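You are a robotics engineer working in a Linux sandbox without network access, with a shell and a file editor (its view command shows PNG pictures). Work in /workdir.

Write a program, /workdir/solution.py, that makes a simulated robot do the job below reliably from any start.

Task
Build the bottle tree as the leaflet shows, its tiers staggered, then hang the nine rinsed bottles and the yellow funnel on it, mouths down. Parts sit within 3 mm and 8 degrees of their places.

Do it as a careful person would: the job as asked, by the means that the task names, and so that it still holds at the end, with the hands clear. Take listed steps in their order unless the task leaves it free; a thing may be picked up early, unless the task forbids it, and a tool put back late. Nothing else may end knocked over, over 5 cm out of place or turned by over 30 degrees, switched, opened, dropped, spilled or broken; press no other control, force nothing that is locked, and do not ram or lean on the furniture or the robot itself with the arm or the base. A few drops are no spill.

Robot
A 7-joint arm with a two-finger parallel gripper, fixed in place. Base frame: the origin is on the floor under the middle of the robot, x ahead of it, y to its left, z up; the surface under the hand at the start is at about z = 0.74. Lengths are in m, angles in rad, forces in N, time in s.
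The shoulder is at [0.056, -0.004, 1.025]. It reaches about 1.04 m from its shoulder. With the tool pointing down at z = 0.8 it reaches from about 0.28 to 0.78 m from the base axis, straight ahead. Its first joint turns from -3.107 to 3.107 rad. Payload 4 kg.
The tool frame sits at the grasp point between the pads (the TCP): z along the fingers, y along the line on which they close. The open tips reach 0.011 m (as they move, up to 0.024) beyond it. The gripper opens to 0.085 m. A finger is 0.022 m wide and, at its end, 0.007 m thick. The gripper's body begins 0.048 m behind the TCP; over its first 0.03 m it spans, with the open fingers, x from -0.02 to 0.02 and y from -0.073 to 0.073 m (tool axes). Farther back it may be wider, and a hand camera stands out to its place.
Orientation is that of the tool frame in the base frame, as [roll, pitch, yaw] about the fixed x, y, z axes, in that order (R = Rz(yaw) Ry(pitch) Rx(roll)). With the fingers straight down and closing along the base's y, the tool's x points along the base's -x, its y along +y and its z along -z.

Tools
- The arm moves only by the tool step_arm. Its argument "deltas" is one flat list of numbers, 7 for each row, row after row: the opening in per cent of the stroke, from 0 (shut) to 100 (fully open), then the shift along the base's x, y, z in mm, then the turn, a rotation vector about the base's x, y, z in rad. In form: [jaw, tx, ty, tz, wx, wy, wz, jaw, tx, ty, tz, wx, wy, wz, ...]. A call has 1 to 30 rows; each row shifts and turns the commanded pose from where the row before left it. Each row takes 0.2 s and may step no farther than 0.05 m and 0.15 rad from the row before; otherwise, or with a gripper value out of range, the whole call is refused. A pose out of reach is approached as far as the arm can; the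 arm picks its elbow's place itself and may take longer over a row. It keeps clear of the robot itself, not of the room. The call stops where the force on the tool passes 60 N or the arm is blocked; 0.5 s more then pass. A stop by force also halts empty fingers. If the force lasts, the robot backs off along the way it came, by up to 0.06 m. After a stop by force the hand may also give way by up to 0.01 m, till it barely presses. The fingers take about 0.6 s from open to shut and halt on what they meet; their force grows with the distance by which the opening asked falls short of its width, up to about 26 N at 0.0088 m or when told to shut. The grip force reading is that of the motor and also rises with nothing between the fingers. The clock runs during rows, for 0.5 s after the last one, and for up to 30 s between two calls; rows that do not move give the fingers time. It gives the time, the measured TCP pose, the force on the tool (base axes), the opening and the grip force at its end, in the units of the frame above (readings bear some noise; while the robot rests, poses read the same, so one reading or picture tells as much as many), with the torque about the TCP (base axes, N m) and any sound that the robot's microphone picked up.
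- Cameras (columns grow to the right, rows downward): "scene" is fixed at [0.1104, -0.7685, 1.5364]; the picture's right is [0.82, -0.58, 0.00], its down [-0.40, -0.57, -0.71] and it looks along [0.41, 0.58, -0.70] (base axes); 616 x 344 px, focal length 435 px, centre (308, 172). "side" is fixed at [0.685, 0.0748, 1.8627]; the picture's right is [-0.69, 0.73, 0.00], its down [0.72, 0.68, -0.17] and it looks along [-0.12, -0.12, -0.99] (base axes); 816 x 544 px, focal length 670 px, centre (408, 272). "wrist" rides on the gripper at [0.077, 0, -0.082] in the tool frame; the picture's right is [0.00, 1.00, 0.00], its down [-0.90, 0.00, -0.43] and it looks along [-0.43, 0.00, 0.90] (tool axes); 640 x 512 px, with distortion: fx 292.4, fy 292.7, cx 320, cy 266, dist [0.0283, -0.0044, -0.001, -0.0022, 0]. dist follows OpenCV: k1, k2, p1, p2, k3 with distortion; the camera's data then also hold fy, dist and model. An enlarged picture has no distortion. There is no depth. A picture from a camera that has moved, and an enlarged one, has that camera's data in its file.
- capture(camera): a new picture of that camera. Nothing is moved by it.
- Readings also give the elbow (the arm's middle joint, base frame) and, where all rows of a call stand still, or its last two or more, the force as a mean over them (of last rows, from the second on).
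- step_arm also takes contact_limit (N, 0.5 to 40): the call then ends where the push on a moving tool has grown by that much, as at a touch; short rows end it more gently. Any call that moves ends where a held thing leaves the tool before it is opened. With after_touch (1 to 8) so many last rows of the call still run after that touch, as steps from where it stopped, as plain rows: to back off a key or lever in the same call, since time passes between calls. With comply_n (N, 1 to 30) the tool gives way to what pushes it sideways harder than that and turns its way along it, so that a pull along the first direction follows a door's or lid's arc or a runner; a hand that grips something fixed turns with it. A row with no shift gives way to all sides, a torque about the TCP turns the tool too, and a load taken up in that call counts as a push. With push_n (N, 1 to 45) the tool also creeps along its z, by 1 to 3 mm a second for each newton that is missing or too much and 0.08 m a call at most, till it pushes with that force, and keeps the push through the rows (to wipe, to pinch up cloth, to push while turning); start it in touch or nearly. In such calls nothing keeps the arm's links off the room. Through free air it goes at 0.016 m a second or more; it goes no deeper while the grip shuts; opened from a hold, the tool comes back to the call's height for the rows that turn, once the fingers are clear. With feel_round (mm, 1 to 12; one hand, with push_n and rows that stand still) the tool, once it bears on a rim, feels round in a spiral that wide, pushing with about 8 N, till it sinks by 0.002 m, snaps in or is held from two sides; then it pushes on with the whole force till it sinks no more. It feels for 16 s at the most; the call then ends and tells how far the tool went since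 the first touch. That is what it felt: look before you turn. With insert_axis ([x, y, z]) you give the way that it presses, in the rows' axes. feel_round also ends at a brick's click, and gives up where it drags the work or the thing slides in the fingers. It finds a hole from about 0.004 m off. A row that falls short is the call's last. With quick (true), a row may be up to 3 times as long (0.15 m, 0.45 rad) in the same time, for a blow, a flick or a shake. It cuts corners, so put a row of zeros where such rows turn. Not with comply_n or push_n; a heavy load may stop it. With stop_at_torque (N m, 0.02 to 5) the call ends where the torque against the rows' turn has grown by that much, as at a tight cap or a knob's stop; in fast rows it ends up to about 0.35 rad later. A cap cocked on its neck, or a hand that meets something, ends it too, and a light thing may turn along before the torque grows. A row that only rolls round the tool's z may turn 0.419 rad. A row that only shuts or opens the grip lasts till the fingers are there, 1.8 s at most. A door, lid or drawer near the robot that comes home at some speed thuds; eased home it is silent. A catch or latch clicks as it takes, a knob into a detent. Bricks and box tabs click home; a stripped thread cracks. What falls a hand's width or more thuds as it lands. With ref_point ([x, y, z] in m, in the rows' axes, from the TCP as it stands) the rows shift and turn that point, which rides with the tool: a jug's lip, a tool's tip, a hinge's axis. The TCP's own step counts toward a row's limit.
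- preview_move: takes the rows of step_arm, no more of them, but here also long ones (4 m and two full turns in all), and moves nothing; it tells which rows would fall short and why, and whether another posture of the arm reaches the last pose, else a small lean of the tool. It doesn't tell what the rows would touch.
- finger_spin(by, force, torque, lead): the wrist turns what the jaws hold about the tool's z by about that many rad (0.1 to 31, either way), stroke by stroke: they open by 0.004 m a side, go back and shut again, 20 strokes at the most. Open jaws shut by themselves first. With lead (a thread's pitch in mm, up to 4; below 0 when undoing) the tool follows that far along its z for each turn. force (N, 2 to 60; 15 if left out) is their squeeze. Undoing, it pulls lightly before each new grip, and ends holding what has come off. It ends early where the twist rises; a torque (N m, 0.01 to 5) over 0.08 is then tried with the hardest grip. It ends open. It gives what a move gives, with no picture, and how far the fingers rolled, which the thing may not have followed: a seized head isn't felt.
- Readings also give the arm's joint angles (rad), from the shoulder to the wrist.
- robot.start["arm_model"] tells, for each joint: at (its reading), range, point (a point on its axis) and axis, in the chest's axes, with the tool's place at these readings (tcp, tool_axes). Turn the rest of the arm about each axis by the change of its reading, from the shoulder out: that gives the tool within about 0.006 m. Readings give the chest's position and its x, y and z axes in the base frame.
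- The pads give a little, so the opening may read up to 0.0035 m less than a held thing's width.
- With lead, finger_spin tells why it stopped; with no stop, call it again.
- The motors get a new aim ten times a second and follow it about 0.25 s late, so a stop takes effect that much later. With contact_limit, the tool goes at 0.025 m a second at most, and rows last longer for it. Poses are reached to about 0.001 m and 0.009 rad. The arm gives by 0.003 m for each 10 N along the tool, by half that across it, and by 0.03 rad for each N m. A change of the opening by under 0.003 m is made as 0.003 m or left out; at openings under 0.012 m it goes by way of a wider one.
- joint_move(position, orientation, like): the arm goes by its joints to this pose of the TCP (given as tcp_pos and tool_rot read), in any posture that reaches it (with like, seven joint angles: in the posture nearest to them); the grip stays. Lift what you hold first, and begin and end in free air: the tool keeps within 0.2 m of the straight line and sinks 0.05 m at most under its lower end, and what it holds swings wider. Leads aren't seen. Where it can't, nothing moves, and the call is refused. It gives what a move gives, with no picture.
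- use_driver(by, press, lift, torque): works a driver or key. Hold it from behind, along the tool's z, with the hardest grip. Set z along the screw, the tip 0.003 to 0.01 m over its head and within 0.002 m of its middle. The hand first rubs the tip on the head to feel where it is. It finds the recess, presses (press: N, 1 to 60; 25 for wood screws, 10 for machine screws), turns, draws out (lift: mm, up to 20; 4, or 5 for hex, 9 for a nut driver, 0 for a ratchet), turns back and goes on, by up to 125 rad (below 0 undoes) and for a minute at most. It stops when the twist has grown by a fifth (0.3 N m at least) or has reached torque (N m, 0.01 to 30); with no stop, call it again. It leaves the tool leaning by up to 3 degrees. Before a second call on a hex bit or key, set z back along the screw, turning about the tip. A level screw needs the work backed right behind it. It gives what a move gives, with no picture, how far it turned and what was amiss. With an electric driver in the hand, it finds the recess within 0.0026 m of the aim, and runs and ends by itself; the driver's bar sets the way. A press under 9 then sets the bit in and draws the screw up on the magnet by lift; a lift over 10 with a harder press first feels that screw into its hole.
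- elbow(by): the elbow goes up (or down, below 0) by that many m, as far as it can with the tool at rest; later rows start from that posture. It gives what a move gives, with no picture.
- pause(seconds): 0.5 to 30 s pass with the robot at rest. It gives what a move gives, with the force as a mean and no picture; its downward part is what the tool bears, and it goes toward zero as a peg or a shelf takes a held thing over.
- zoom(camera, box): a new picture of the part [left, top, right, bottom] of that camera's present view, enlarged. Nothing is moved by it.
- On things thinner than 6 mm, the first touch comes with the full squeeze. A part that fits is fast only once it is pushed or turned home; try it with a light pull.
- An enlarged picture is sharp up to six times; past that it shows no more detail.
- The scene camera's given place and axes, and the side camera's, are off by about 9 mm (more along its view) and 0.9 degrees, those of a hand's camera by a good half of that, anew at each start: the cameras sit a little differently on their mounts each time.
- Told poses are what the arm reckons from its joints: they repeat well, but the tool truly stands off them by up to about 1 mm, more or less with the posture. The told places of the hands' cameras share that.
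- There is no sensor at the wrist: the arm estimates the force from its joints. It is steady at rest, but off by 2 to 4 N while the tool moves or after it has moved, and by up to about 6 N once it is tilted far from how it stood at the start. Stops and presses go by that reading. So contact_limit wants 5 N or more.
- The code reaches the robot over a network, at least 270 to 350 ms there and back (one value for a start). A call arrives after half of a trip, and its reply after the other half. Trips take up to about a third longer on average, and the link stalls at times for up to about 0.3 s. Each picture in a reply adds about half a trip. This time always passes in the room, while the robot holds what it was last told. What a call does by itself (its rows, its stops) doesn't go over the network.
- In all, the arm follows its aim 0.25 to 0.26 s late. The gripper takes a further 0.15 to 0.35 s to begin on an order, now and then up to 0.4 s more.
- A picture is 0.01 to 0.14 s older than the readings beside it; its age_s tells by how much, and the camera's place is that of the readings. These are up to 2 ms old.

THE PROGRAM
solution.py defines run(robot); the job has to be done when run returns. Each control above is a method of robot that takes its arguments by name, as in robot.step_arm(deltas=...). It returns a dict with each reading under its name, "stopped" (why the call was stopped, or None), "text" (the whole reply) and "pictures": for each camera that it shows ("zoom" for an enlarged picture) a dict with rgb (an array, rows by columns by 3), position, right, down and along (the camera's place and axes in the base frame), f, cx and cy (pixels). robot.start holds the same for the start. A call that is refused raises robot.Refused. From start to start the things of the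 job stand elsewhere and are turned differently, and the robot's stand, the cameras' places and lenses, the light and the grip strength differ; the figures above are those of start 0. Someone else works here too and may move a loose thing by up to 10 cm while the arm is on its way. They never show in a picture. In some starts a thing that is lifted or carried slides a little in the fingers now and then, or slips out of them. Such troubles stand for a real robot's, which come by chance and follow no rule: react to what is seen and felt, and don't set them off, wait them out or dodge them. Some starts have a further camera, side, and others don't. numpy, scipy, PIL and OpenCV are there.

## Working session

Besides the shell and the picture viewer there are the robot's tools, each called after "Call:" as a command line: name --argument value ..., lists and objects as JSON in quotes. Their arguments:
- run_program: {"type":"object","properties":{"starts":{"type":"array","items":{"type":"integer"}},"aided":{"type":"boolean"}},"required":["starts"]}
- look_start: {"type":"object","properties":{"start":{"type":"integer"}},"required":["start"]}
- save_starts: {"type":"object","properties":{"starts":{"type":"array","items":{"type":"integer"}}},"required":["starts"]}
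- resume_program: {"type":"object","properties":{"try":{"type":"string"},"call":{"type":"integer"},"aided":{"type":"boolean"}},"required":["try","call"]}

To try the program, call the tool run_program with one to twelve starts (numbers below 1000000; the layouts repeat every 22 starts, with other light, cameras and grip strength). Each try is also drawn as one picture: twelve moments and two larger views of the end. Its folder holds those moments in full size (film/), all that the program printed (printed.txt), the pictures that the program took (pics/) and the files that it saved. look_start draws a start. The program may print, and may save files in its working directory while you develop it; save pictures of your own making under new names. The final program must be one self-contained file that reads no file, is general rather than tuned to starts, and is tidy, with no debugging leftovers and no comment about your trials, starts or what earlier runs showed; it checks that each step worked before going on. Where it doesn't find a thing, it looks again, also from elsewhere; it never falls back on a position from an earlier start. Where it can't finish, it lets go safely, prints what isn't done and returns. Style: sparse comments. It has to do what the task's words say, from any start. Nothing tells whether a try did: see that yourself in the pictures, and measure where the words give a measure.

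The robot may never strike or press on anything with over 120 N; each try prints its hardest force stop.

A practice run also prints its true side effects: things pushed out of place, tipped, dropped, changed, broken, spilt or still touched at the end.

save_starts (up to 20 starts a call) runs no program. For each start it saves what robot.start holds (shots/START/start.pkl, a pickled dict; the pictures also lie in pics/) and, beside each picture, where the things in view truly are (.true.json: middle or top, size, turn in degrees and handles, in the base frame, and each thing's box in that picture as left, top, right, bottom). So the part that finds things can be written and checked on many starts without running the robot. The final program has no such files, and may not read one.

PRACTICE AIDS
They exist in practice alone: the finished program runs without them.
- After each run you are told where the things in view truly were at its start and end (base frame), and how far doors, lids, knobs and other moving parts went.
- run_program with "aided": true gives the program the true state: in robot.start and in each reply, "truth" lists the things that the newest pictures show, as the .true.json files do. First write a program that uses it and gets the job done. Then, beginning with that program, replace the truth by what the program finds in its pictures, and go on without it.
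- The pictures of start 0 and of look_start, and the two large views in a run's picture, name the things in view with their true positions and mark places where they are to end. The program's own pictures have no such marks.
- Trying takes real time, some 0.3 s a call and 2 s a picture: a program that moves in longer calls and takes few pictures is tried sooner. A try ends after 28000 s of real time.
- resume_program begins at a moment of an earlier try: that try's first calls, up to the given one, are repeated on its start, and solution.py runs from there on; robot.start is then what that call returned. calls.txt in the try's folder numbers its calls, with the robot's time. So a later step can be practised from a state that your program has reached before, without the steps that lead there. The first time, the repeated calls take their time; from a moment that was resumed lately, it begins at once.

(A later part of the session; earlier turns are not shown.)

View /workdir/pics/a.jpg

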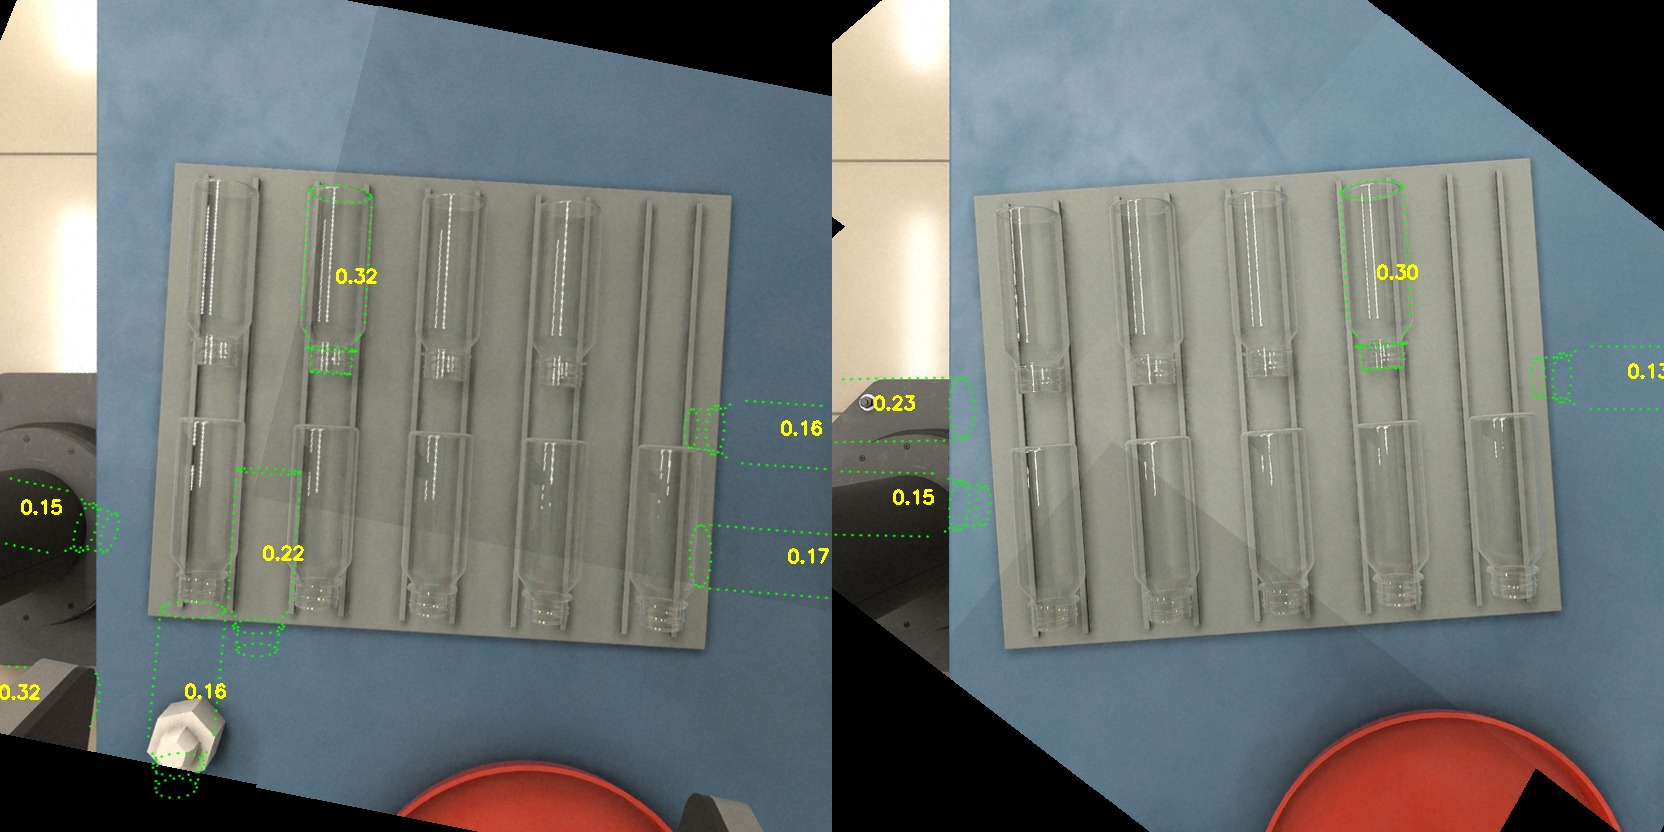

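View /workdir/runs/012_start3/film.png

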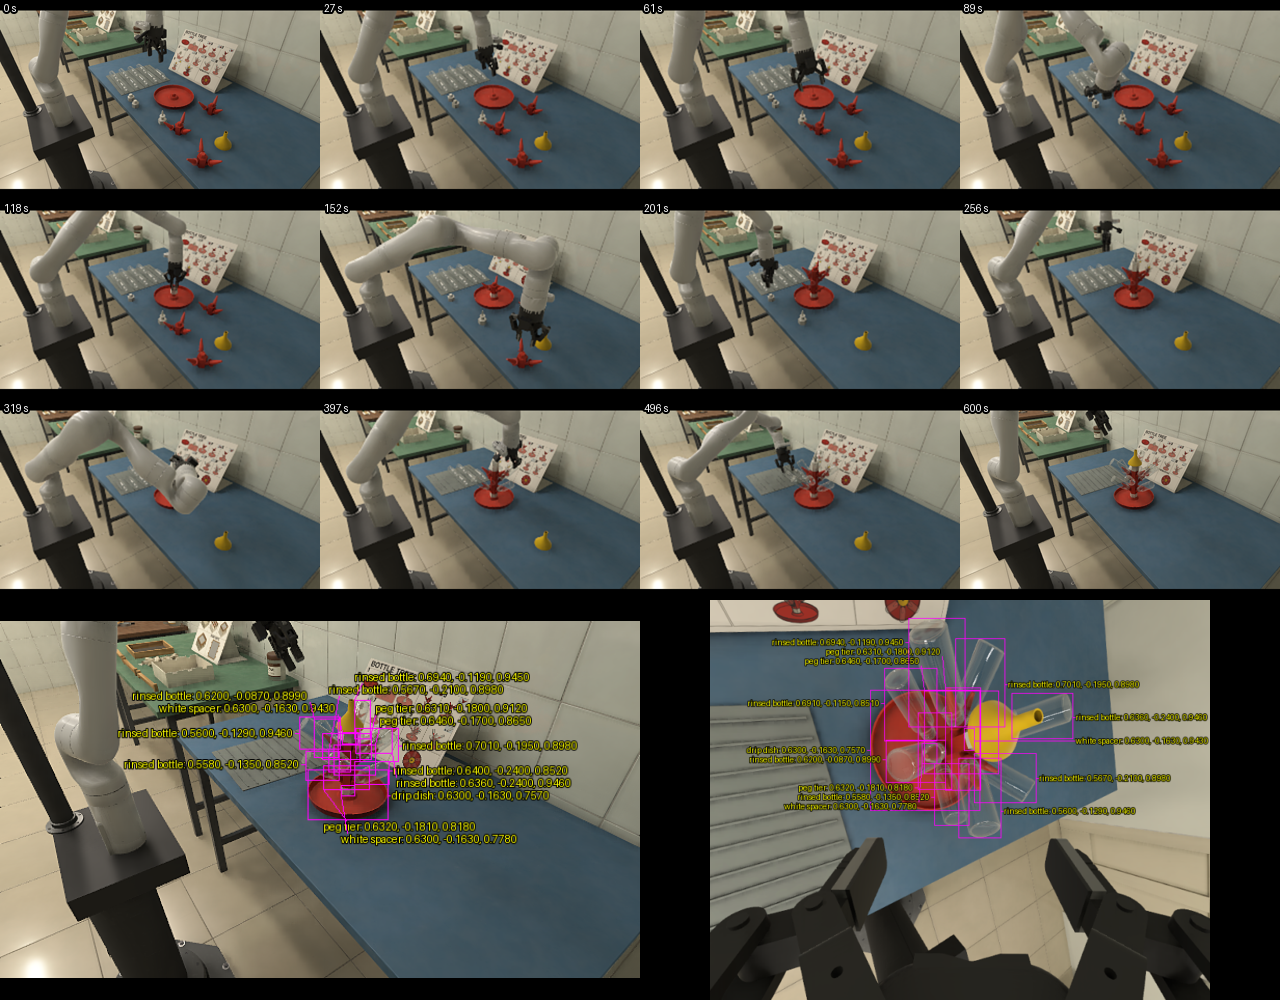

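```bash
cd /workdir; ls; wc -l src/*.py dev/*.py; cat mk.sh; cat src/10_base.py src/20_vision.py
```

```text
dev
funnels.pkl
lib.py
m0.npy
m1.py
m2.py
m3.py
m4.py
meas.py
mk.sh
mont.py
montage.py
pics
runs
shots
solution.py
src
start0
t1.py
t_bot.py
t_cal.py
t_fing.py
t_hang.py
t_hung.py
t_ik.py
t_parts.py
t_peg.py
t_peg2.py
t_peg3.py
t_peg4.py
t_peg5.py
t_peg6.py
t_peg7.py
t_peg8.py
t_pick.py
truth.py
  353 src/10_base.py
  448 src/20_vision.py
  158 src/30_arm.py
   20 src/40_plan.py
  481 src/50_job.py
   25 dev/base.py
    8 dev/e1.py
   47 dev/e2.py
   53 dev/e3.py
   33 dev/e4.py
   58 dev/e5.py
  105 dev/e6.py
   32 dev/kin.py
   34 dev/log.py
   83 dev/vis.py
 1938 total
cd /workdir; cat src/*.py dev/log.py > solution.py; python3 -m pyflakes solution.py 2>/dev/null; python3 -c "import ast;ast.parse(open('solution.py').read())"
"""Builds the bottle tree and hangs the bottles and the funnel on it."""
from functools import cached_property
from itertools import product

import cv2
import numpy as np
from scipy import ndimage
from scipy.spatial import ConvexHull
from scipy.spatial.distance import cdist
from scipy.spatial.transform import Rotation

UP = np.array([0.0, 0.0, 1.0])
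DEG = np.pi / 180


class Trouble(Exception):
    """A step did not work out."""


def unit(v):
    v = np.asarray(v, float)
    return v / (np.linalg.norm(v, axis=-1, keepdims=True) + 1e-12)


def norm(v):
    return np.linalg.norm(v, axis=-1)


def level(angle):
    return np.array([np.cos(angle), np.sin(angle), 0.0])


def heading(v):
    return np.arctan2(v[1], v[0])


def slant(v):
    return np.arctan2(norm(v[..., :2]), v[..., 2])


def wrap(a, period=2 * np.pi):
    return (a + period / 2) % period - period / 2


def pose(t=(0, 0, 0), w=(0, 0, 0)):
    T = np.eye(4)
    T[:3, :3] = cv2.Rodrigues(np.asarray(w, float))[0]
    T[:3, 3] = t
    return T


def frame(t, z, x):
    """The pose at t with this z axis and its x axis nearest to x."""
    z = unit(z)
    y = unit(np.cross(z, x))
    T = np.eye(4)
    T[:3] = np.column_stack([np.cross(y, z), y, z, t])
    return T


def turn_of(R):
    return Rotation.from_matrix(R[..., :3, :3]).as_rotvec()


def inv(T):
    return np.linalg.inv(T)


def apply(T, X):
    return X @ np.swapaxes(T[..., :3, :3], -1, -2) + T[..., None, :3, 3]


def shifted(T, d):
    T = T.copy()
    T[..., :3, 3] += d
    return T


def backed(T, distance):
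    return shifted(T, -distance * T[..., :3, 2])


def about(point, w):
    """The turn by w about a point."""
    return pose(point, w) @ pose(-point)


def spins(angles):
    return np.array([pose(w=UP * a * DEG) for a in angles])


def gap(A, B):
    """Shift and turn, in base axes, that lead from pose A to pose B."""
    return B[..., :3, 3] - A[..., :3, 3], turn_of(B[..., :3, :3] @ np.swapaxes(A[..., :3, :3], -1, -2))


def between(A, B, step=0.03, turn=0.1):
    d, w = gap(A, B)
    n = max(1, int(np.ceil(max(norm(d) / step, norm(w) / turn))))
    path = np.array([pose(w=w * k / n) @ A for k in range(1, n + 1)])
    path[:, :3, 3] = A[:3, 3] + np.arange(1, n + 1)[:, None] / n * d
    return path


# ---------------------------------------------------------------- the parts

ROUND, HEX, CLEAR = range(3)


def lathe(profile, form=ROUND, T=np.eye(4)):
    """Frusta from (height, radius) pairs in mm. A hexagon's radius is taken to its flats."""
    P = np.array(profile, float) / 1000
    return [(T, a[0], b[0], a[1], b[1], form) for a, b in zip(P, P[1:]) if b[0] > a[0]]


def hoops(*circles):
    return [(np.eye(4), z / 1000, z / 1000, r / 1000, r / 1000, ROUND) for z, r in circles]


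def prism(height):
    return lathe([(0, 18), (height, 18)], HEX)


def post(z):
    return lathe([(z, 10), (z + 11, 10), (z + 16, 7.2)], HEX)


def placed(model, T):
    return [(T @ f[0],) + f[1:] for f in model]


PEGS = [pose(w=UP * 120 * DEG * k) @ pose(0.0003 * UP, [0, 45 * DEG, 0]) for k in range(3)]
PEG = [(20, 6.6), (46, 6.6), (46, 13.8), (49, 13.8), (49, 8.5), (63.4, 8.5), (98.7, 3.1)]
COLLAR, PEG_LENGTH, SAG = 0.049, 0.05, 6 * DEG
RIM = hoops((22, 116))
MODEL = {
    "dish": lathe([(4, 30), (18, 23)]) + post(18) + RIM,
    "spacer": prism(24) + post(24),
    "tier": prism(47) + post(47) + [f for T in PEGS for f in lathe(PEG, ROUND, T)],
    "spike": prism(24) + lathe([(24, 8), (43, 8), (43, 13.4), (46, 13.4), (46, 4.25), (65.5, 4.25), (76, 2.1)]),
    "funnel": lathe([(0, 35), (8, 35), (43, 8), (72.5, 7.2)]),
    "bottle": lathe([(0, 12.1), (18, 12.1), (26.5, 18.8), (106, 18.8)], CLEAR)
    + hoops((-0.2, 11.8), (14, 14.8), (107.2, 18.3)),
}
COLOUR = {"dish": "red", "tier": "red", "spacer": "pale", "spike": "pale", "funnel": "yellow"}
SEAT = {"dish": 0.018, "spacer": 0.024, "tier": 0.047, "spike": 0.011}
MIDDLE = {"dish": 0.02, "spacer": 0.017, "tier": 0.032, "spike": 0.025, "funnel": 0.022, "bottle": 0.054}
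SYMMETRY = {"spacer": 60, "tier": 120, "spike": 60, "funnel": 20, "bottle": 10}
GRIP_WIDTH = {"spacer": 0.02, "tier": 0.02, "spike": 0.036, "funnel": 0.0155, "bottle": 0.038}
GRIP_HEIGHT = {"spacer": 0.0258, "tier": 0.0488, "spike": 0.009, "funnel": 0.05}
TABLE, MAT, BOTTLE_RADIUS = 0.74, 0.004, 0.019
LEAFLET, LEAFLET_LEAN = np.array([0.3, 0.43, 0.008]), 30 * DEG


def ring(z, r, form=ROUND, n=24):
    a = (np.arange(6) + 0.5) * 60 * DEG if form == HEX else np.arange(n) * 2 * np.pi / n
    r = r / np.cos(30 * DEG) if form == HEX else r
    return np.column_stack([r * np.cos(a), r * np.sin(a), np.full(len(a), z)])


def corners(model):
    """For each piece of a model, points round both its ends."""
    return [apply(T, np.vstack([ring(z0, r0, form), ring(z1, r1, form)])) for T, z0, z1, r0, r1, form in model]


def spheres_at(X, r):
    return np.column_stack([X, np.broadcast_to(r, len(X))])


def beads(model):
    """Spheres (x, y, z, r) that stand in for a model in clearance checks."""
    out = []
    for T, z0, z1, r0, r1, form in model:
        r0, r1 = (r * (1.12 if form == HEX else 1) for r in (r0, r1))
        inset = min(0.5 * (z1 - z0), 0.6 * min(r0, r1))
        n = int((z1 - z0 - 2 * inset) / (1.2 * min(r0, r1)) + 1.7)
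        for z in np.linspace(z0 + inset, z1 - inset, n * (z1 > z0)):
            r = np.interp(z, [z0, z1], [r0, r1])
            flat = r > 1.5 * (z1 - z0)
            out.append(spheres_at(apply(T, ring(z, 0.7 * r, n=8) if flat else z * UP[None]), 0.3 * r if flat else r))
    return np.vstack(out)


BEADS = {kind: beads(model) for kind, model in MODEL.items()}
BEADS["dish"] = np.vstack([BEADS["dish"], spheres_at(ring(0.013, 0.11, n=56), 0.01)])


def carried(T, spheres):
    X = apply(T, spheres[:, :3])
    return np.concatenate([X, np.broadcast_to(spheres[:, 3:], X.shape[:-1] + (1,))], -1)


class Part:
    def __init__(self, kind, T, doubt=0.0):
        self.kind, self.T, self.doubt = kind, T, doubt

    @property
    def model(self):
        return placed(MODEL[self.kind], self.T)

    @property
    def beads(self):
        return carried(self.T, BEADS[self.kind])

    @property
    def middle(self):
        return self.T[:3, 3] + MIDDLE[self.kind] * self.T[:3, 2]

    def off(self, T):
        """How far the part would move at most in going to this pose."""
        X = BEADS[self.kind][:, :3]
        return norm(apply(T, X) - apply(self.T, X)).max()


def shape(parts):
    return [f for p in parts for f in p.model]


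def resting_poses(kind):
    """The ways in which a part can lie on a level top, its middle over the origin; upright first."""
    X, middle, out = np.vstack(corners(MODEL[kind])), MIDDLE[kind] * UP, [np.eye(4)]
    planes = ConvexHull(X).equations
    depths = -planes[:, :3] @ middle - planes[:, 3]
    for plane, depth in sorted(zip(planes, depths), key=lambda p: p[1]):
        stable = (planes[:, :3] @ (middle + depth * plane[:3]) + planes[:, 3]).max() < 1e-4
        if stable and all(abs(slant(T[:3, 2]) - slant(-plane[:3])) > 8 * DEG for T in out):
            out.append(shifted(inv(frame(middle, -plane[:3], [0.1, 0, 1])), depth * UP))
    return out


# ---------------------------------------------------------------- the arm's shape and joints

def tip_reach(width):
    return np.sqrt(0.057 ** 2 - (width / 2 - 0.0052) ** 2) - 0.0325


def hand_beads(width):
    tip, y = tip_reach(width), width / 2
    out = [[0, 0, z, 0.04] for z in (-0.12, -0.155, -0.19, -0.225, -0.26)]
    out += [[0.081, 0, -0.1, 0.021], [0.055, 0, -0.113, 0.014], [-0.042, 0, -0.092, 0.02],
            [-0.042, 0, -0.114, 0.02], [0.055, 0, -0.148, 0.025]]
    for s in (1, -1):
        out += [[x, s * (y + 0.006), tip - z, 0.007] for x in (-0.005, 0.005) for z in (0.014, 0.028)]
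        out += [[x, s * (y + 0.0035), tip - 0.003, 0.0045] for x in (-0.008, 0, 0.008)]
        out += [[0, s * (y + 0.013), tip - 0.052, 0.019], [0, s * (0.036 + 0.5 * y), tip - 0.094, 0.019],
                [0, s * (0.024 + 0.75 * y), tip - 0.073, 0.018],
                [0, s * 0.017, -0.072, 0.026], [0.055, s * 0.029, -0.148, 0.025]]
    return np.array(out)


class Joints:
    """Kinematics of the arm; all methods take stacks of postures or poses."""

    def __init__(self, start):
        model = start["arm_model"]
        chest = np.eye(4)
        chest[:3] = np.column_stack([*start["chest axes"], start["chest position"]])
        self.at = np.array(model["at"])
        self.low, self.high = np.array(model["range"]).T
        self.point = apply(chest, np.array(model["point"]))
        self.axis = unit(np.array(model["axis"]) @ chest[:3, :3].T)
        self.cross = np.cross(np.eye(3), self.axis[:, None])
        self.tool = chest @ frame(model["tcp"], model["tool_axes"][2], model["tool_axes"][0])
        self.shoulder = self.point[1]

    def forward(self, q):
        """Tool poses, and a point on each joint's axis with that axis."""
        a = (q - self.at)[..., None, None]
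        R = np.eye(3) + np.sin(a) * self.cross + (1 - np.cos(a)) * (self.cross @ self.cross)
        link = np.zeros(q.shape + (4, 4))
        link[..., :3, :3], link[..., 3, 3] = R, 1
        link[..., :3, 3] = self.point - (R @ self.point[..., None])[..., 0]
        for k in range(1, 7):
            link[..., k, :, :] = link[..., k - 1, :, :] @ link[..., k, :, :]
        R = link[..., :3, :3]
        points = (R @ self.point[..., None])[..., 0] + link[..., :3, 3]
        return link[..., 6, :, :] @ self.tool, points, (R @ self.axis[..., None])[..., 0]

    def step(self, q, goal):
        """The least change of the joints toward the goal, and how far off they were."""
        T, points, axes = self.forward(q)
        d, w = gap(T, goal)
        e = np.concatenate([d, 0.3 * w], -1)
        J = np.concatenate([np.cross(axes, T[..., None, :3, 3] - points), 0.3 * axes], -1)
        dq = (J @ np.linalg.solve(np.swapaxes(J, -1, -2) @ J + 1e-4 * np.eye(6), e[..., None]))[..., 0]
        return q + dq / np.maximum(1, np.abs(dq).max(-1, keepdims=True) / 0.5), norm(e)

    def track(self, q, goal, rounds=3):
        for _ in range(rounds):
            q, error = self.step(q, goal)
        return q, error

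    def solve(self, goal, swivel=0.0):
        """Postures with the elbow up, or swung aside, and how far each is from its limits."""
        upper, fore = norm(self.point[3] - self.point[1]), norm(self.point[5] - self.point[3])
        u = goal[:, :3, 3] - goal[:, :3, 2] * norm(self.tool[:3, 3] - self.point[5]) - self.shoulder
        span = np.minimum(norm(u), upper + fore - 1e-3)[:, None]
        u = unit(u)
        side = unit(np.cross(UP, u))
        along = (span ** 2 + upper ** 2 - fore ** 2) / (2 * span)
        out = np.cos(swivel) * np.cross(u, side) + np.sin(swivel) * side
        elbow = along * u + np.sqrt(np.maximum(upper ** 2 - along ** 2, 0)) * out
        sign = np.where((elbow * u)[:, :2].sum(1) < 0, -1, 1)
        q1 = np.arctan2(sign * elbow[:, 1], sign * elbow[:, 0])
        q2 = sign * np.arccos(np.clip(elbow[:, 2] / upper, -1, 1))
        R = Rotation.from_euler("ZY", np.column_stack([q1, q2]))
        f = R.inv().apply(unit(span * u - elbow))
        q3, q4 = np.arctan2(f[:, 1], f[:, 0]), np.arccos(np.clip(f[:, 2], -1, 1))
        R = R * Rotation.from_euler("ZY", np.column_stack([q3, q4]))
        W = np.swapaxes(R.as_matrix(), 1, 2) @ goal[:, :3, :3]
        q5, q6 = np.arctan2(W[:, 1, 2], W[:, 0, 2]), np.arccos(np.clip(W[:, 2, 2], -1, 1))
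        q7 = np.arctan2(-W[:, 2, 1], W[:, 2, 0])
        q, error = self.track(np.column_stack([q1, q2, -q3, q4, -q5, q6, -q7]), goal, 4)
        q[:, 6] = wrap(q[:, 6])
        return q, np.where(error < 1e-3, self.slack(q), -1)

    def slack(self, q):
        """Angle left to the nearest joint limit, the stretched elbow and the straight wrist included."""
        room = np.minimum(q - self.low, self.high - q).min(-1)
        return np.minimum(room, np.minimum(q[..., 3] - 0.15, q[..., 5] - 0.1))

    def beads(self, q):
        points = self.forward(q)[1]
        shoulder, elbow, wrist = (points[..., k, None, :] for k in (1, 3, 5))
        s = np.linspace(0, 1, 5)[:, None]
        X = np.concatenate([elbow + s * (wrist - elbow), shoulder + s[2:4] * (elbow - shoulder)], -2)
        r = np.broadcast_to([0.075, 0.06, 0.05, 0.055, 0.068, 0.055, 0.065], X.shape[:-1])
        return np.concatenate([X, r[..., None]], -1)


class Room:
    """What the arm has to keep clear of: all below a height, spheres and the leaflet."""

    def __init__(self, floor, spheres=(), leaflet=None):
        self.floor, self.leaflet = floor, leaflet
        self.spheres = np.vstack([[0, 0, -9, 0], *spheres])

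    def clearance(self, S):
        X, r = S[..., :3], S[..., 3]
        points, spheres = X.reshape(-1, 3), self.spheres
        nearest = [(cdist(points[k:k + 2000], spheres[:, :3]) - spheres[:, 3]).min(1) for k in range(0, len(points), 2000)]
        d = np.minimum(np.concatenate(nearest).reshape(r.shape), X[..., 2] - self.floor)
        if self.leaflet is not None:
            Y = (X - self.leaflet[:3, 3]) @ self.leaflet[:3, :3]
            Y[..., 2] = np.maximum(Y[..., 2], 0)
            d = np.minimum(d, norm(np.maximum(np.abs(Y) - LEAFLET / 2, 0)) - 0.004)
        return (d - r).min(-1)


def leaflet_pose(foot, back):
    """The leaflet's middle, x up its face and z out of it, from the middle of its foot and the way it leans."""
    x = np.cos(LEAFLET_LEAN) * UP + np.sin(LEAFLET_LEAN) * back
    return frame(foot + x * LEAFLET[0] / 2, np.sin(LEAFLET_LEAN) * UP - np.cos(LEAFLET_LEAN) * back, x)


# ---------------------------------------------------------------- seeing

class View:
    """A picture without distortion, with its camera's pose corrected by the mount's error."""

    def __init__(self, picture, mount=np.zeros(6), hand=None):
        self.rgb, self.f = picture["rgb"], picture["f"]
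        self.middle = np.array([picture["cx"], picture["cy"]])
        self.told = frame(picture["position"], picture["along"], picture["right"])
        self.hand = np.zeros((0, 4)) if hand is None else hand
        self.tone = cv2.GaussianBlur(20 * np.sqrt(self.rgb.astype(np.float32) + 10), (0, 0), 1.0)
        self.correct(mount)

    def correct(self, mount):
< truncated lines 424-581 >
...1
    a, b, c = g[i, k - 1], g[i, k], g[i, k + 1]
    return s[k] + np.clip(0.5 * (a - c) / np.minimum(a - 2 * b + c, -1e-6), -1, 1), b * peak[i, k - 1]


def refine(views, model, T, spread, reaches, axes=np.eye(3), height=0.0, blockers=(), mount=None, images=None):
    """Fits a model's pose to the edges in the views.

    spread tells how far it may shift along and turn about the axes, reaches how far (mm) edges are
    sought in each round. A given mount is fitted too, in place. Also gives the share of edges that fit.
    """
    spread = np.r_[spread, np.repeat([0.006, 0.01], 3) * (mount is not None)] + 1e-7
    moved, share = np.r_[np.zeros(6), np.zeros(6) if mount is None else mount], 0.0
    for reach in reaches:
        pivot, J, offsets, weights, widths = T[:3, 3] + height * T[:3, 2], [], [], [], []
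        for view, image in zip(views, images or [v.tone for v in views]):
            X, tangent = visible_edges(view, placed(model, T), blockers)
            if len(X) < 12:
                continue
            uv = view.pixel(X)
            n = unit(view.pixel(X + 1e-4 * tangent) - uv)[:, ::-1] * [1, -1]
            pixels = max(2, int(round(reach * 1e-3 * view.scale(X.mean(0)))))
            offset, strength = nearest_edges(image, uv, n, pixels)
            Y = (X - view.eye) @ view.R
            g = view.f / Y[:, 2:] * np.column_stack([n, -(n * Y[:, :2]).sum(1) / Y[:, 2]])
            G = g @ view.R.T
            J.append(np.hstack([G @ axes, np.cross(X - pivot, G) @ axes, -g, -np.cross(Y, g)]))
            offsets.append(offset)
            weights.append(np.clip((strength - 1) / 4, 0, 1))
            widths.append(np.full(len(X), max(0.7, pixels / 4)))
        if not J:
            return T, 0.0
        J, offsets, weights, widths = map(np.concatenate, (J, offsets, weights, widths))
        step = np.zeros(12)
        for _ in range(6):
            w = 0.1 * weights / (widths ** 2 + (J @ step - offsets) ** 2)
            step = np.linalg.solve(J.T @ (J * w[:, None]) + np.diag(spread ** -2), J.T @ (w * offsets) - moved / spread ** 2)
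        moved += step
        T = shifted(about(pivot, axes @ step[3:6]) @ T, axes @ step[:3])
        if mount is not None:
            mount[:] = moved[6:]
            for view in views:
                view.correct(mount)
        share = ((weights > 0.25) & (np.abs(J @ step - offsets) < 1.5)).mean()
    return T, share


def seek(view, field, model, T, pivot, shifts, turns, blur, blockers=()):
    """Tries a model at all these shifts and turns; gives the pose whose edges line up best, and how well."""
    X, tangent = visible_edges(view, placed(model, T), blockers, 0.002)
    if len(X) < 12:
        return T, 0.0
    field, best = cv2.GaussianBlur(field, (0, 0), max(0.5, blur * view.scale(pivot))), (T, -1.0)
    for w in turns:
        move = about(pivot, w)
        Y = apply(move, X)
        t = unit(view.pixel(Y + 1e-4 * tangent @ move[:3, :3].T) - view.pixel(Y))
        wanted = np.column_stack([t[:, 0] ** 2 - t[:, 1] ** 2, 2 * t[:, 0] * t[:, 1]])
        scores = (sample(field, view.pixel(Y + shifts[:, None])) * wanted).sum(-1).mean(-1)
        if scores.max() > best[1]:
            best = shifted(move @ T, shifts[scores.argmax()]), scores.max()
    return best


def lattice(reach, step, *directions):
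    """All sums of steps along these directions, up to the reach."""
    n = round(reach / step)
    return np.array(list(product(range(-n, n + 1), repeat=len(directions)))) * step @ np.array(directions)


def both(first, second):
    return (first + second[:, None]).reshape(-1, 3)


def filled(view, part, blockers=()):
    """The share of a part's outline that is filled with its colour."""
    body = silhouette(view, part.model) & ~behind_hand(view) & ~silhouette(view, blockers)
    return view.colours[COLOUR[part.kind]][body].mean() if body.any() else 0.0


def fit_standing(view, part, reach, blockers=()):
    """The pose of a part that may have shifted and turned a little on its support, and how well it fits."""
    model = MODEL[part.kind]
    turns = lattice(0.15 * (part.kind != "funnel"), 0.05, UP)
    T, _ = seek(view, view.steps, model, part.T, part.middle, lattice(reach, 0.001, *np.eye(3)[:2]), turns, 0.0007, blockers)
    T, share = refine([view], model, T, [0.003, 0.003, 0, 0, 0, turns.max() / 2], [2, 1.5, 1, 1], blockers=blockers)
    return T, share * filled(view, Part(part.kind, T), blockers)


def fit_lying(view, bottle, along, aside):
    """The same for a bottle that lies on its side."""
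    model, ahead = MODEL["bottle"], bottle.T[:3, 2]
    across, ray = unit(np.cross(UP, ahead)), unit(bottle.middle - view.eye)
    shifts = both(lattice(along, 0.001, ahead), lattice(aside, 0.001, across))
    T, _ = seek(view, view.glints, model, bottle.T, bottle.middle, shifts, lattice(10 * aside, 0.02, UP), 0.0006)
    shifts = both(lattice(0.0012, 0.0004, ahead, across), lattice(0.004, 0.002, ray))
    T, score = seek(view, view.glints, model, T, Part("bottle", T).middle, shifts, lattice(0.015, 0.0075, UP), 0.0003)
    return shifted(T, ray * (bottle.T[2, 3] - T[2, 3]) / ray[2]), score


def fit_held(view, part, tool):
    """The same for a part that may have slid between the fingers."""
    model, axes = MODEL[part.kind], tool[:3, :3]
    x, y, z = axes.T
    shifts = both(lattice(0.012, 0.001, x, z), lattice(0.0016, 0.0008, y))
    T, _ = seek(view, view.steps, model, part.T, part.middle, shifts, lattice(0.15, 0.03, y), 0.0005)
    if part.kind != "bottle":
        return refine([view], model, T, [0.003, 0.001, 0.003, 0.01, 0.05, 0.01], [1.5, 1, 1], axes, MIDDLE[part.kind])
    shifts = both(lattice(0.002, 0.0005, x, z), lattice(0.0009, 0.0003, y))
    turns = both(lattice(0.03, 0.01, y), lattice(0.01, 0.01, np.cross(y, T[:3, 2])))
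    return seek(view, view.steps, model, T, Part("bottle", T).middle, shifts, turns, 0.0002)


def fit_hung(view, bottle, peg, blockers):
    """The same for a bottle on a peg."""
    model, (x, y, z) = MODEL["bottle"], peg[:3, :3].T
    shifts, turns = lattice(0.012, 0.001, z) + 0.009 * z, lattice(0.075, 0.015, x, y)
    T, _ = seek(view, view.steps, model, bottle.T, bottle.T[:3, 3], shifts, turns, 0.0006, blockers)
    return seek(view, view.steps, model, T, T[:3, 3], lattice(0.0015, 0.0005, x, y, z), lattice(0.01, 0.01, x, y), 0.0004, blockers)


def colour_mask(view, colour, known):
    """The pixels of a colour that neither the hand nor the known parts account for."""
    taken = silhouette(view, shape(p for p in known if COLOUR.get(p.kind) == colour))
    margin = 0.005 * view.scale(view.on_level(view.middle, TABLE)) + 1
    return view.colours[colour] & ~behind_hand(view) & ~grown(taken, min(margin, 12))


def patches(view, plan, known):
    """Colour and place of what may be parts that are not known yet."""
    X = view.on_level(np.mgrid[:view.rgb.shape[1], :view.rgb.shape[0]].T, TABLE + 0.015)
    free, scale = plan.covers(X) & ~behind_leaflet(view, plan.leaflet), view.f / (view.eye[2] - TABLE)
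    found = []
    for colour in ("red", "yellow", "pale"):
        mask = colour_mask(view, colour, known) & free
        if colour == "pale":
            mask &= ~grown(opened(view.colours[colour], 0.04 * scale), 0.012 * scale)
        for _ in range(6):
            _, thick, _, at = cv2.minMaxLoc(cv2.distanceTransform(np.pad(mask, 1).astype(np.uint8), cv2.DIST_L2, 5)[1:-1, 1:-1])
            near = view.on_level(np.array(at, float), TABLE + 0.025) - 0.025 * UP
            if thick < 0.011 * view.scale(near):
                break
            mask &= cv2.circle(np.ones(mask.shape, np.uint8), at, int(2 * thick), 0, -1) > 0
            found.append((colour, near))
    return found


def match(view, mask, part, reach):
    """Slides a part over the table till its silhouette best covers a mask; gives its pose and the score."""
    body, scale = silhouette(view, part.model), view.scale(part.middle)
    if body.sum() < 20:
        return part.T, 0.0
    rim = grown(body, max(2, 0.005 * scale)) & ~body
    x, y, w, h = cv2.boundingRect(rim.astype(np.uint8))
    template = (body / body.sum() - 0.6 * rim / max(1, rim.sum()))[y:y + h, x:x + w]
    m = int(reach * scale)
    area = np.pad(mask, m)[y:y + h + 2 * m, x:x + w + 2 * m].astype(np.float32)
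    _, score, _, at = cv2.minMaxLoc(cv2.matchTemplate(area, template.astype(np.float32), cv2.TM_CCORR))
    return shifted(part.T, view.on_level(view.pixel(part.middle) + at - m, part.middle[2]) - part.middle), score


def identify(view, colour, near, known):
    """The part, upright or not, that best explains a patch of colour, and how well it does."""
    mask, best = colour_mask(view, colour, known), (None, 0.0)
    for upright in (True, False):
        for kind in [k for k in COLOUR if COLOUR[k] == colour and k != "dish"]:
            rests = resting_poses(kind)
            yaws = np.arange(0, SYMMETRY[kind], 8) if upright else np.arange(0, 360, 10)
            for rest in rests[:1] if upright else rests[1:]:
                tries = [match(view, mask, Part(kind, shifted(S @ rest, near)), 0.035) for S in spins(yaws)]
                for T, _ in sorted(tries, key=lambda t: -t[1])[:4]:
                    T, share = refine([view], MODEL[kind], T, [0.01, 0.01, 0, 0, 0, 0.2], [4, 3, 2, 1], height=MIDDLE[kind])
                    score = share * match(view, mask, Part(kind, T), 0)[1]
                    if score > best[1]:
                        best = Part(kind, T), score
        if best[1] > 0.5:
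            break
    return best


def lying_bottles(view, middle, reach):
    """The bottles that lie round a point in a view from overhead, with how clearly each is seen."""
    n, found = int(reach * 1000), []
    field = cv2.GaussianBlur(view.glints, (0, 0), 0.0004 * view.scale(middle))
    grid = np.mgrid[-n:n, -n:n].T / 1000
    for a in np.arange(0, 180, 3) * DEG:
        X = middle + grid @ np.array([level(a), level(a + 90 * DEG)])
        f = sample(field, view.pixel(X))

        def lines(turn, box, play):
            along = f @ level(-2 * (a + turn * DEG))[:2].astype(np.float32)
            return cv2.dilate(cv2.blur(np.maximum(2 * along - norm(f), 0), box), np.ones(play[::-1], np.uint8))

        side, neck, base = lines(0, (70, 1), (1, 3)), lines(90, (15, 19), (3, 1)), lines(90, (3, 27), (11, 1))
        shoulder = {1: lines(40, (7, 7), (3, 3)), -1: lines(-40, (7, 7), (3, 3))}
        for way in (1, -1):
            pieces = [(side, 12, 19), (side, 12, -19), (neck, -45, 0), (base, 53, 0),
                      (shoulder[way], -32, 15), (shoulder[-way], -32, -15)]
            score = np.abs(np.prod([np.roll(image, (-y, -way * s), (0, 1)) for image, s, y in pieces], 0)) ** (1 / 6)
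            peaks = (score > 0.06) & (score == cv2.dilate(score, np.ones((21, 21), np.uint8)))
            found += [(value, x, way * level(a)) for value, x in zip(score[peaks], X[peaks])]
    tried, kept = [], []
    for value, x, axis in sorted(found, key=lambda f: -f[0]):
        if len(tried) < 30 and all(norm(x - p.middle) > 0.008 or axis @ p.T[:3, 2] < 0.9 for p, _ in tried):
            T, score = fit_lying(view, Part("bottle", frame(x - MIDDLE["bottle"] * axis, axis, UP)), 0.004, 0.004)
            tried.append((Part("bottle", T), np.sqrt(value * max(0, score))))
    for part, score in sorted(tried, key=lambda f: -f[1]):
        if not any(overlap(part, other) for other, _ in kept):
            kept.append((part, score))
    return kept


def overlap(a, b):
    return (cdist(a.beads[:, :3], b.beads[:, :3]) - a.beads[:, 3:] - b.beads[:, 3]).min() < -0.004


def behind_leaflet(view, leaflet):
    corners = lattice(1, 1, *np.diag(LEAFLET / 2 + 0.01))
    return painted(view, [] if leaflet is None else [apply(leaflet, corners)])


class Plan:
    """Colours of the table top as seen from above, put together from several views."""
    CELL, CORNER = 0.0025, np.array([-0.3, -1.1])

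    def __init__(self, views, z, leaflet=None):
        self.leaflet = leaflet
        self.X = np.insert(np.moveaxis(np.mgrid[:620, :880], 0, -1) * self.CELL + self.CORNER, 2, z, -1)
        steepest = np.zeros(self.X.shape[:2])
        self.masks = {name: steepest > 0 for name in views[0].colours}
        for view in views:
            uv = view.pixel(self.X)
            free = np.pad(~(behind_hand(view) | behind_leaflet(view, leaflet))[2:-2, 2:-2], 2).astype(np.float32)
            steep = unit(view.eye - self.X)[..., 2] * (sample(free, uv) > 0.99)
            better = steep > steepest
            steepest[better] = steep[better]
            for name, mask in view.colours.items():
                self.masks[name][better] = sample(mask.astype(np.float32), uv)[better] > 0.5
        labels, _ = ndimage.label(opened(self.masks["blue"], 2))
        sizes = np.bincount(labels.ravel()) * self.CELL ** 2
        cloth = cv2.findNonZero(((sizes[labels] > 0.02) & (labels > 0)).astype(np.uint8))
        if cloth is None:
            raise Trouble("the table is not to be seen")
        self.top = cv2.fillConvexPoly(np.zeros(labels.shape, np.uint8), cv2.convexHull(cloth), 1) > 0

    def covers(self, X):
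        cell = np.clip((X[..., :2] - self.CORNER) / self.CELL, 0, np.array(self.top.shape) - 1).astype(int)
        return self.top[cell[..., 0], cell[..., 1]]

    def largest(self, colour, thinnest, least):
        """The middle of the largest patch of a colour on the table, or None."""
        labels, n = ndimage.label(opened(self.masks[colour] & self.top, thinnest / 2 / self.CELL))
        sizes = np.bincount(labels.ravel())[1:] * self.CELL ** 2
        return self.X[labels == sizes.argmax() + 1].mean(0) if n and sizes.max() > least ** 2 else None

    def find_leaflet(self, dish):
        """The leaflet's pose from its foot: the nearest long pale edge behind the dish."""
        pale = opened(ndimage.binary_fill_holes(self.masks["pale"]), 4)
        P = self.X[pale & grown(self.masks["blue"], 2)] - dish
        best = None
        for a in heading(dish) + np.arange(-50, 50, 0.5) * DEG:
            depth, across = P @ level(a), P @ level(a + 90 * DEG)
            counts = np.histogram(depth[np.abs(across) < 0.35], np.arange(0.12, 0.37, 0.004))[0]
            counts = counts[1:] + counts[:-1]
            k = np.argmax(counts * np.linspace(1, 0.5, len(counts)))
            if best is None or counts[k] * (1 - 0.5 * k / len(counts)) > best[0]:
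                at = 0.124 + 0.004 * k
                best = counts[k] * (1 - 0.5 * k / len(counts)), a, at, across[(np.abs(depth - at) < 0.005) & (np.abs(across) < 0.45)]
        _, a, depth, across = best
        if len(across) < 120:
            return None
        starts = np.arange(-0.45, 0.05, 0.005)[:, None]
        inside = ((across > starts) & (across < starts + LEAFLET[1])).sum(1)
        middle = starts[inside >= inside.max() - 2].mean() + LEAFLET[1] / 2
        return leaflet_pose(np.r_[dish[:2], self.X[0, 0, 2]] + depth * level(a) + middle * level(a + 90 * DEG), level(a))
```

```bash
cd /workdir; cat src/30_arm.py src/40_plan.py
```

```text
# ---------------------------------------------------------------- moving

CAMERA = frame([0.077, 0, -0.082], [-0.4306, 0, 0.9026], [0, 1, 0])


def tool_pose(reading):
    return pose(reading["tcp_pos"], Rotation.from_euler("xyz", reading["tool_rot"]).as_rotvec())


def aimed(target, distance, ray, side, ahead=15 * DEG):
    """The tool pose whose camera sees the target along the ray, ahead of the fingers."""
    T = frame([0, 0, 0], ray, side) @ pose(w=[0, 25.5 * DEG - ahead, 0])
    return shifted(T, target - distance * unit(ray) - T[:3, :3] @ CAMERA[:3, 3])


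class Arm:
    def __init__(self, robot):
        self.robot, self.joints = robot, Joints(robot.start)
        self.lens = robot.start["pictures"]["wrist"]
        self.mount, self.jaw = np.zeros(6), 100.0
        self.load = np.zeros((0, 4))
        self.random = np.random.default_rng(0)
        self.note(robot.start)
        self.aim = self.T

    def note(self, reading):
        self.T, self.q = tool_pose(reading), np.array(reading["joint angles"])
        self.width, self.force = reading["width"], np.array(reading["ft_force"])
        self.stopped, self.text = reading["stopped"], reading["text"]

    def run(self, path, **options):
        """Sends the tool through these poses, one a row. False if the call was stopped."""
        for k in range(0, len(path), 30):
            poses = np.array([self.aim, *path[k:k + 30]])
            d, w = gap(poses[:-1], poses[1:])
            rows = np.column_stack([np.full(len(d), self.jaw), 1000 * d, w])
            self.note(self.robot.step_arm(deltas=rows.ravel().tolist(), **options))
            d, w = gap(self.T, poses[-1])
            short = norm(d) > 0.004 or norm(w) > 0.03
            self.aim = self.T if self.stopped or short else poses[-1]
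            if self.stopped or short:
                return False
        return True

    def line(self, goal, step=0.02, **options):
        return self.run(between(self.aim, goal, step), **options)

    def set_jaw(self, width):
        self.jaw = float(np.clip(width / 0.085 * 100, 0, 100))
        self.run([self.aim] * 2)

    def snap(self, target=None, radius=None):
        """A picture from the hand: all of its view, or the part round a target."""
        h, w = self.lens["rgb"].shape[:2]
        box = [0, 0, w, h]
        if target is not None:
            Y = apply(inv(self.T @ CAMERA @ pose(self.mount[:3], self.mount[3:])), target[None])[0]
            k = self.lens["f"] / max(Y[2], 0.03)
            half = np.array([w / h, 1]) * np.clip(radius * k * norm(Y) / max(Y[2], 0.03), h / 12, h / 2)
            at = np.clip(Y[:2] * k + [self.lens["cx"], self.lens["cy"]], half, [w, h] - half)
            box = [int(v) for v in (*(at - half), *(at + half))]
        picture = self.robot.zoom(camera="wrist", box=box)["pictures"]["zoom"]
        hand = hand_beads(self.width)
        return View(picture, self.mount, carried(self.T, hand[hand[:, 2] > -0.09]))

    def clearance(self, room, T, q, width=None, load=None):
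        hand = hand_beads(max(self.width, self.jaw * 0.00085) if width is None else width)
        hand = np.vstack([hand, self.load if load is None else load])
        return np.minimum(room.clearance(carried(T, hand)), room.clearance(self.joints.beads(q)) - 0.015)

    def follow(self, path):
        """The postures in which the arm would pass these poses, or None."""
        q, out = self.q, []
        for T in path:
            q, error = self.joints.track(q, T)
            if error > 0.002 or self.joints.slack(q) < min(0.03, self.joints.slack(self.q) - 0.02):
                return None
            out.append(q)
        return np.array(out)

    def route(self, corners):
        """Postures along straight joint moves, a row apart, slower at both ends."""
        Q = np.vstack([np.linspace(a, b, 24, endpoint=False) for a, b in zip(corners, corners[1:])] + [corners[-1]])
        T = self.joints.forward(Q)[0]
        d, w = gap(T[:-1], T[1:])
        rows = np.max([norm(d) / 0.04, norm(w) / 0.12, np.abs(np.diff(Q, axis=0)).max(1) / 0.14], 0)
        rows = np.r_[0, np.cumsum(rows + 1e-6)]
        pace = np.ones(int(rows[-1]) + 3)
        pace[[1, -2]], pace[[0, -1]] = 0.75, 0.35
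        at = np.cumsum(pace) / pace.sum() * rows[-1]
        return np.column_stack([np.interp(at, rows, column) for column in Q.T])

    def travel(self, goal, room, swivel=0.0, margin=0.035):
        """Goes to a pose through free air."""
        for _ in range(3):
            end, slack = self.joints.solve(goal[None], swivel)
            if slack[0] < 0:
                raise Trouble("a pose is out of reach")
            Q = self.find_route(end[0], room, margin)
            path = self.joints.forward(Q)[0]
            path[-1] = goal
            path = np.vstack([between(a, b, 0.048, 0.145) for a, b in zip([self.aim, *path], path)])
            postures = self.follow(path)
            if postures is not None and np.abs(postures[-1] - end[0]).max() < 0.8 \
                    and room.clearance(self.joints.beads(postures)).min() > 0.015:
                if self.run(path):
                    return
            else:
                self.by_joints(Q)
                if self.line(goal):
                    return
            if self.stopped:
                raise Trouble(self.stopped)
        raise Trouble("the arm did not get there")

    def by_joints(self, Q):
        for q in Q[::-1][::8][::-1]:
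            T = self.joints.forward(q)[0]
            try:
                self.note(self.robot.joint_move(position=T[:3, 3].tolist(), like=q.tolist(),
                                                orientation=Rotation.from_matrix(T[:3, :3]).as_euler("xyz").tolist()))
            except self.robot.Refused:
                continue
            self.aim = self.T if self.stopped else T
            if self.stopped:
                raise Trouble(self.stopped)

    def find_route(self, end, room, margin):
        ends = np.array([self.q, end])
        T_ends = self.joints.forward(ends)[0]
        tight = self.clearance(room, T_ends, ends) - 0.004
        best = None
        for k in range(90):
            corners = [self.q, end]
            if k:
                lift = 0.04 * min(k, 6) * (np.ones(2) if k <= 6 else self.random.uniform(0, 1.2, 2))
                sway = (k > 6) * self.random.normal(0, 0.05, (2, 3)) * [1, 1, 0]
                back = (k > 6) * self.random.uniform(0, 0.1, (2, 1)) * T_ends[:, :3, 2]
                inward = unit(T_ends[:, :3, 3] * [1, 1, 0]) * lift[:, None] * (0.25 if k <= 6 else self.random.uniform(0, 0.8))
                via = self.joints.track(ends, shifted(T_ends, lift[:, None] * UP + sway - back - inward), 6)[0]
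                via = np.clip(via, self.joints.low + 0.1, self.joints.high - 0.1)
                via[:, 3] = np.maximum(via[:, 3], 0.3)
                corners = [self.q, *via[[[0, 1], [0], [1]][0 if k <= 6 else k % 3]], end]
            Q = self.route(corners)
            T = self.joints.forward(Q)[0]
            away = norm(T[:, None, :3, 3] - T_ends[:, :3, 3])
            need = np.minimum(margin, (tight + 0.15 * away).min(1))
            lack = max(0, (need - self.clearance(room, T, Q)).max())
            cost = len(Q) + 3000 * lack + 20 * (lack > 0)
            if best is None or cost < best[0]:
                best = cost, lack, Q
            if best[1] == 0 and (k <= 6 or k > 25):
                break
        if best[1] > 0.6 * margin:
            raise Trouble("there is no clear way")
        return best[2]


# ---------------------------------------------------------------- planning

def grips(kind):
    """Ways to hold a part: the tool's poses in its frame, and how little each is liked."""
    width, out, costs = GRIP_WIDTH[kind], [], []
    if kind == "bottle":
        for roll, tilt, along in product((0, -10, 10, -20, 20), (55, 65, 80, 95), (0.064, 0.074, 0.086)):
            T = pose(UP * along, UP * roll * DEG) @ pose(w=[0, (180 + tilt) * DEG, 0]) @ pose(w=UP * np.pi)
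            out.append(backed(T, tip_reach(width) - 0.009 + 0.00015 * abs(roll)))
            costs.append(abs(tilt - 55) / 100 + abs(along - 0.074) * 4 + abs(roll) / 50)
        return np.array(out), np.array(costs)
    for yaw in np.arange(0, 360, 30 if kind == "funnel" else 60):
        for tilt in (0, -15, 15, -30, 30, -45, 45, -60, 60):
            side = 0.011 if tilt >= 0 else -0.011
            corner = pose([side * (1 - abs(tilt) / 45), 0, GRIP_HEIGHT[kind]], [0, (180 + tilt) * DEG, 0])
            out.append(pose(w=UP * (yaw + 90) * DEG) @ corner @ pose([side, 0, -tip_reach(width)]))
            costs.append(abs(tilt) / 120)
    return np.array(out), np.array(costs)
```

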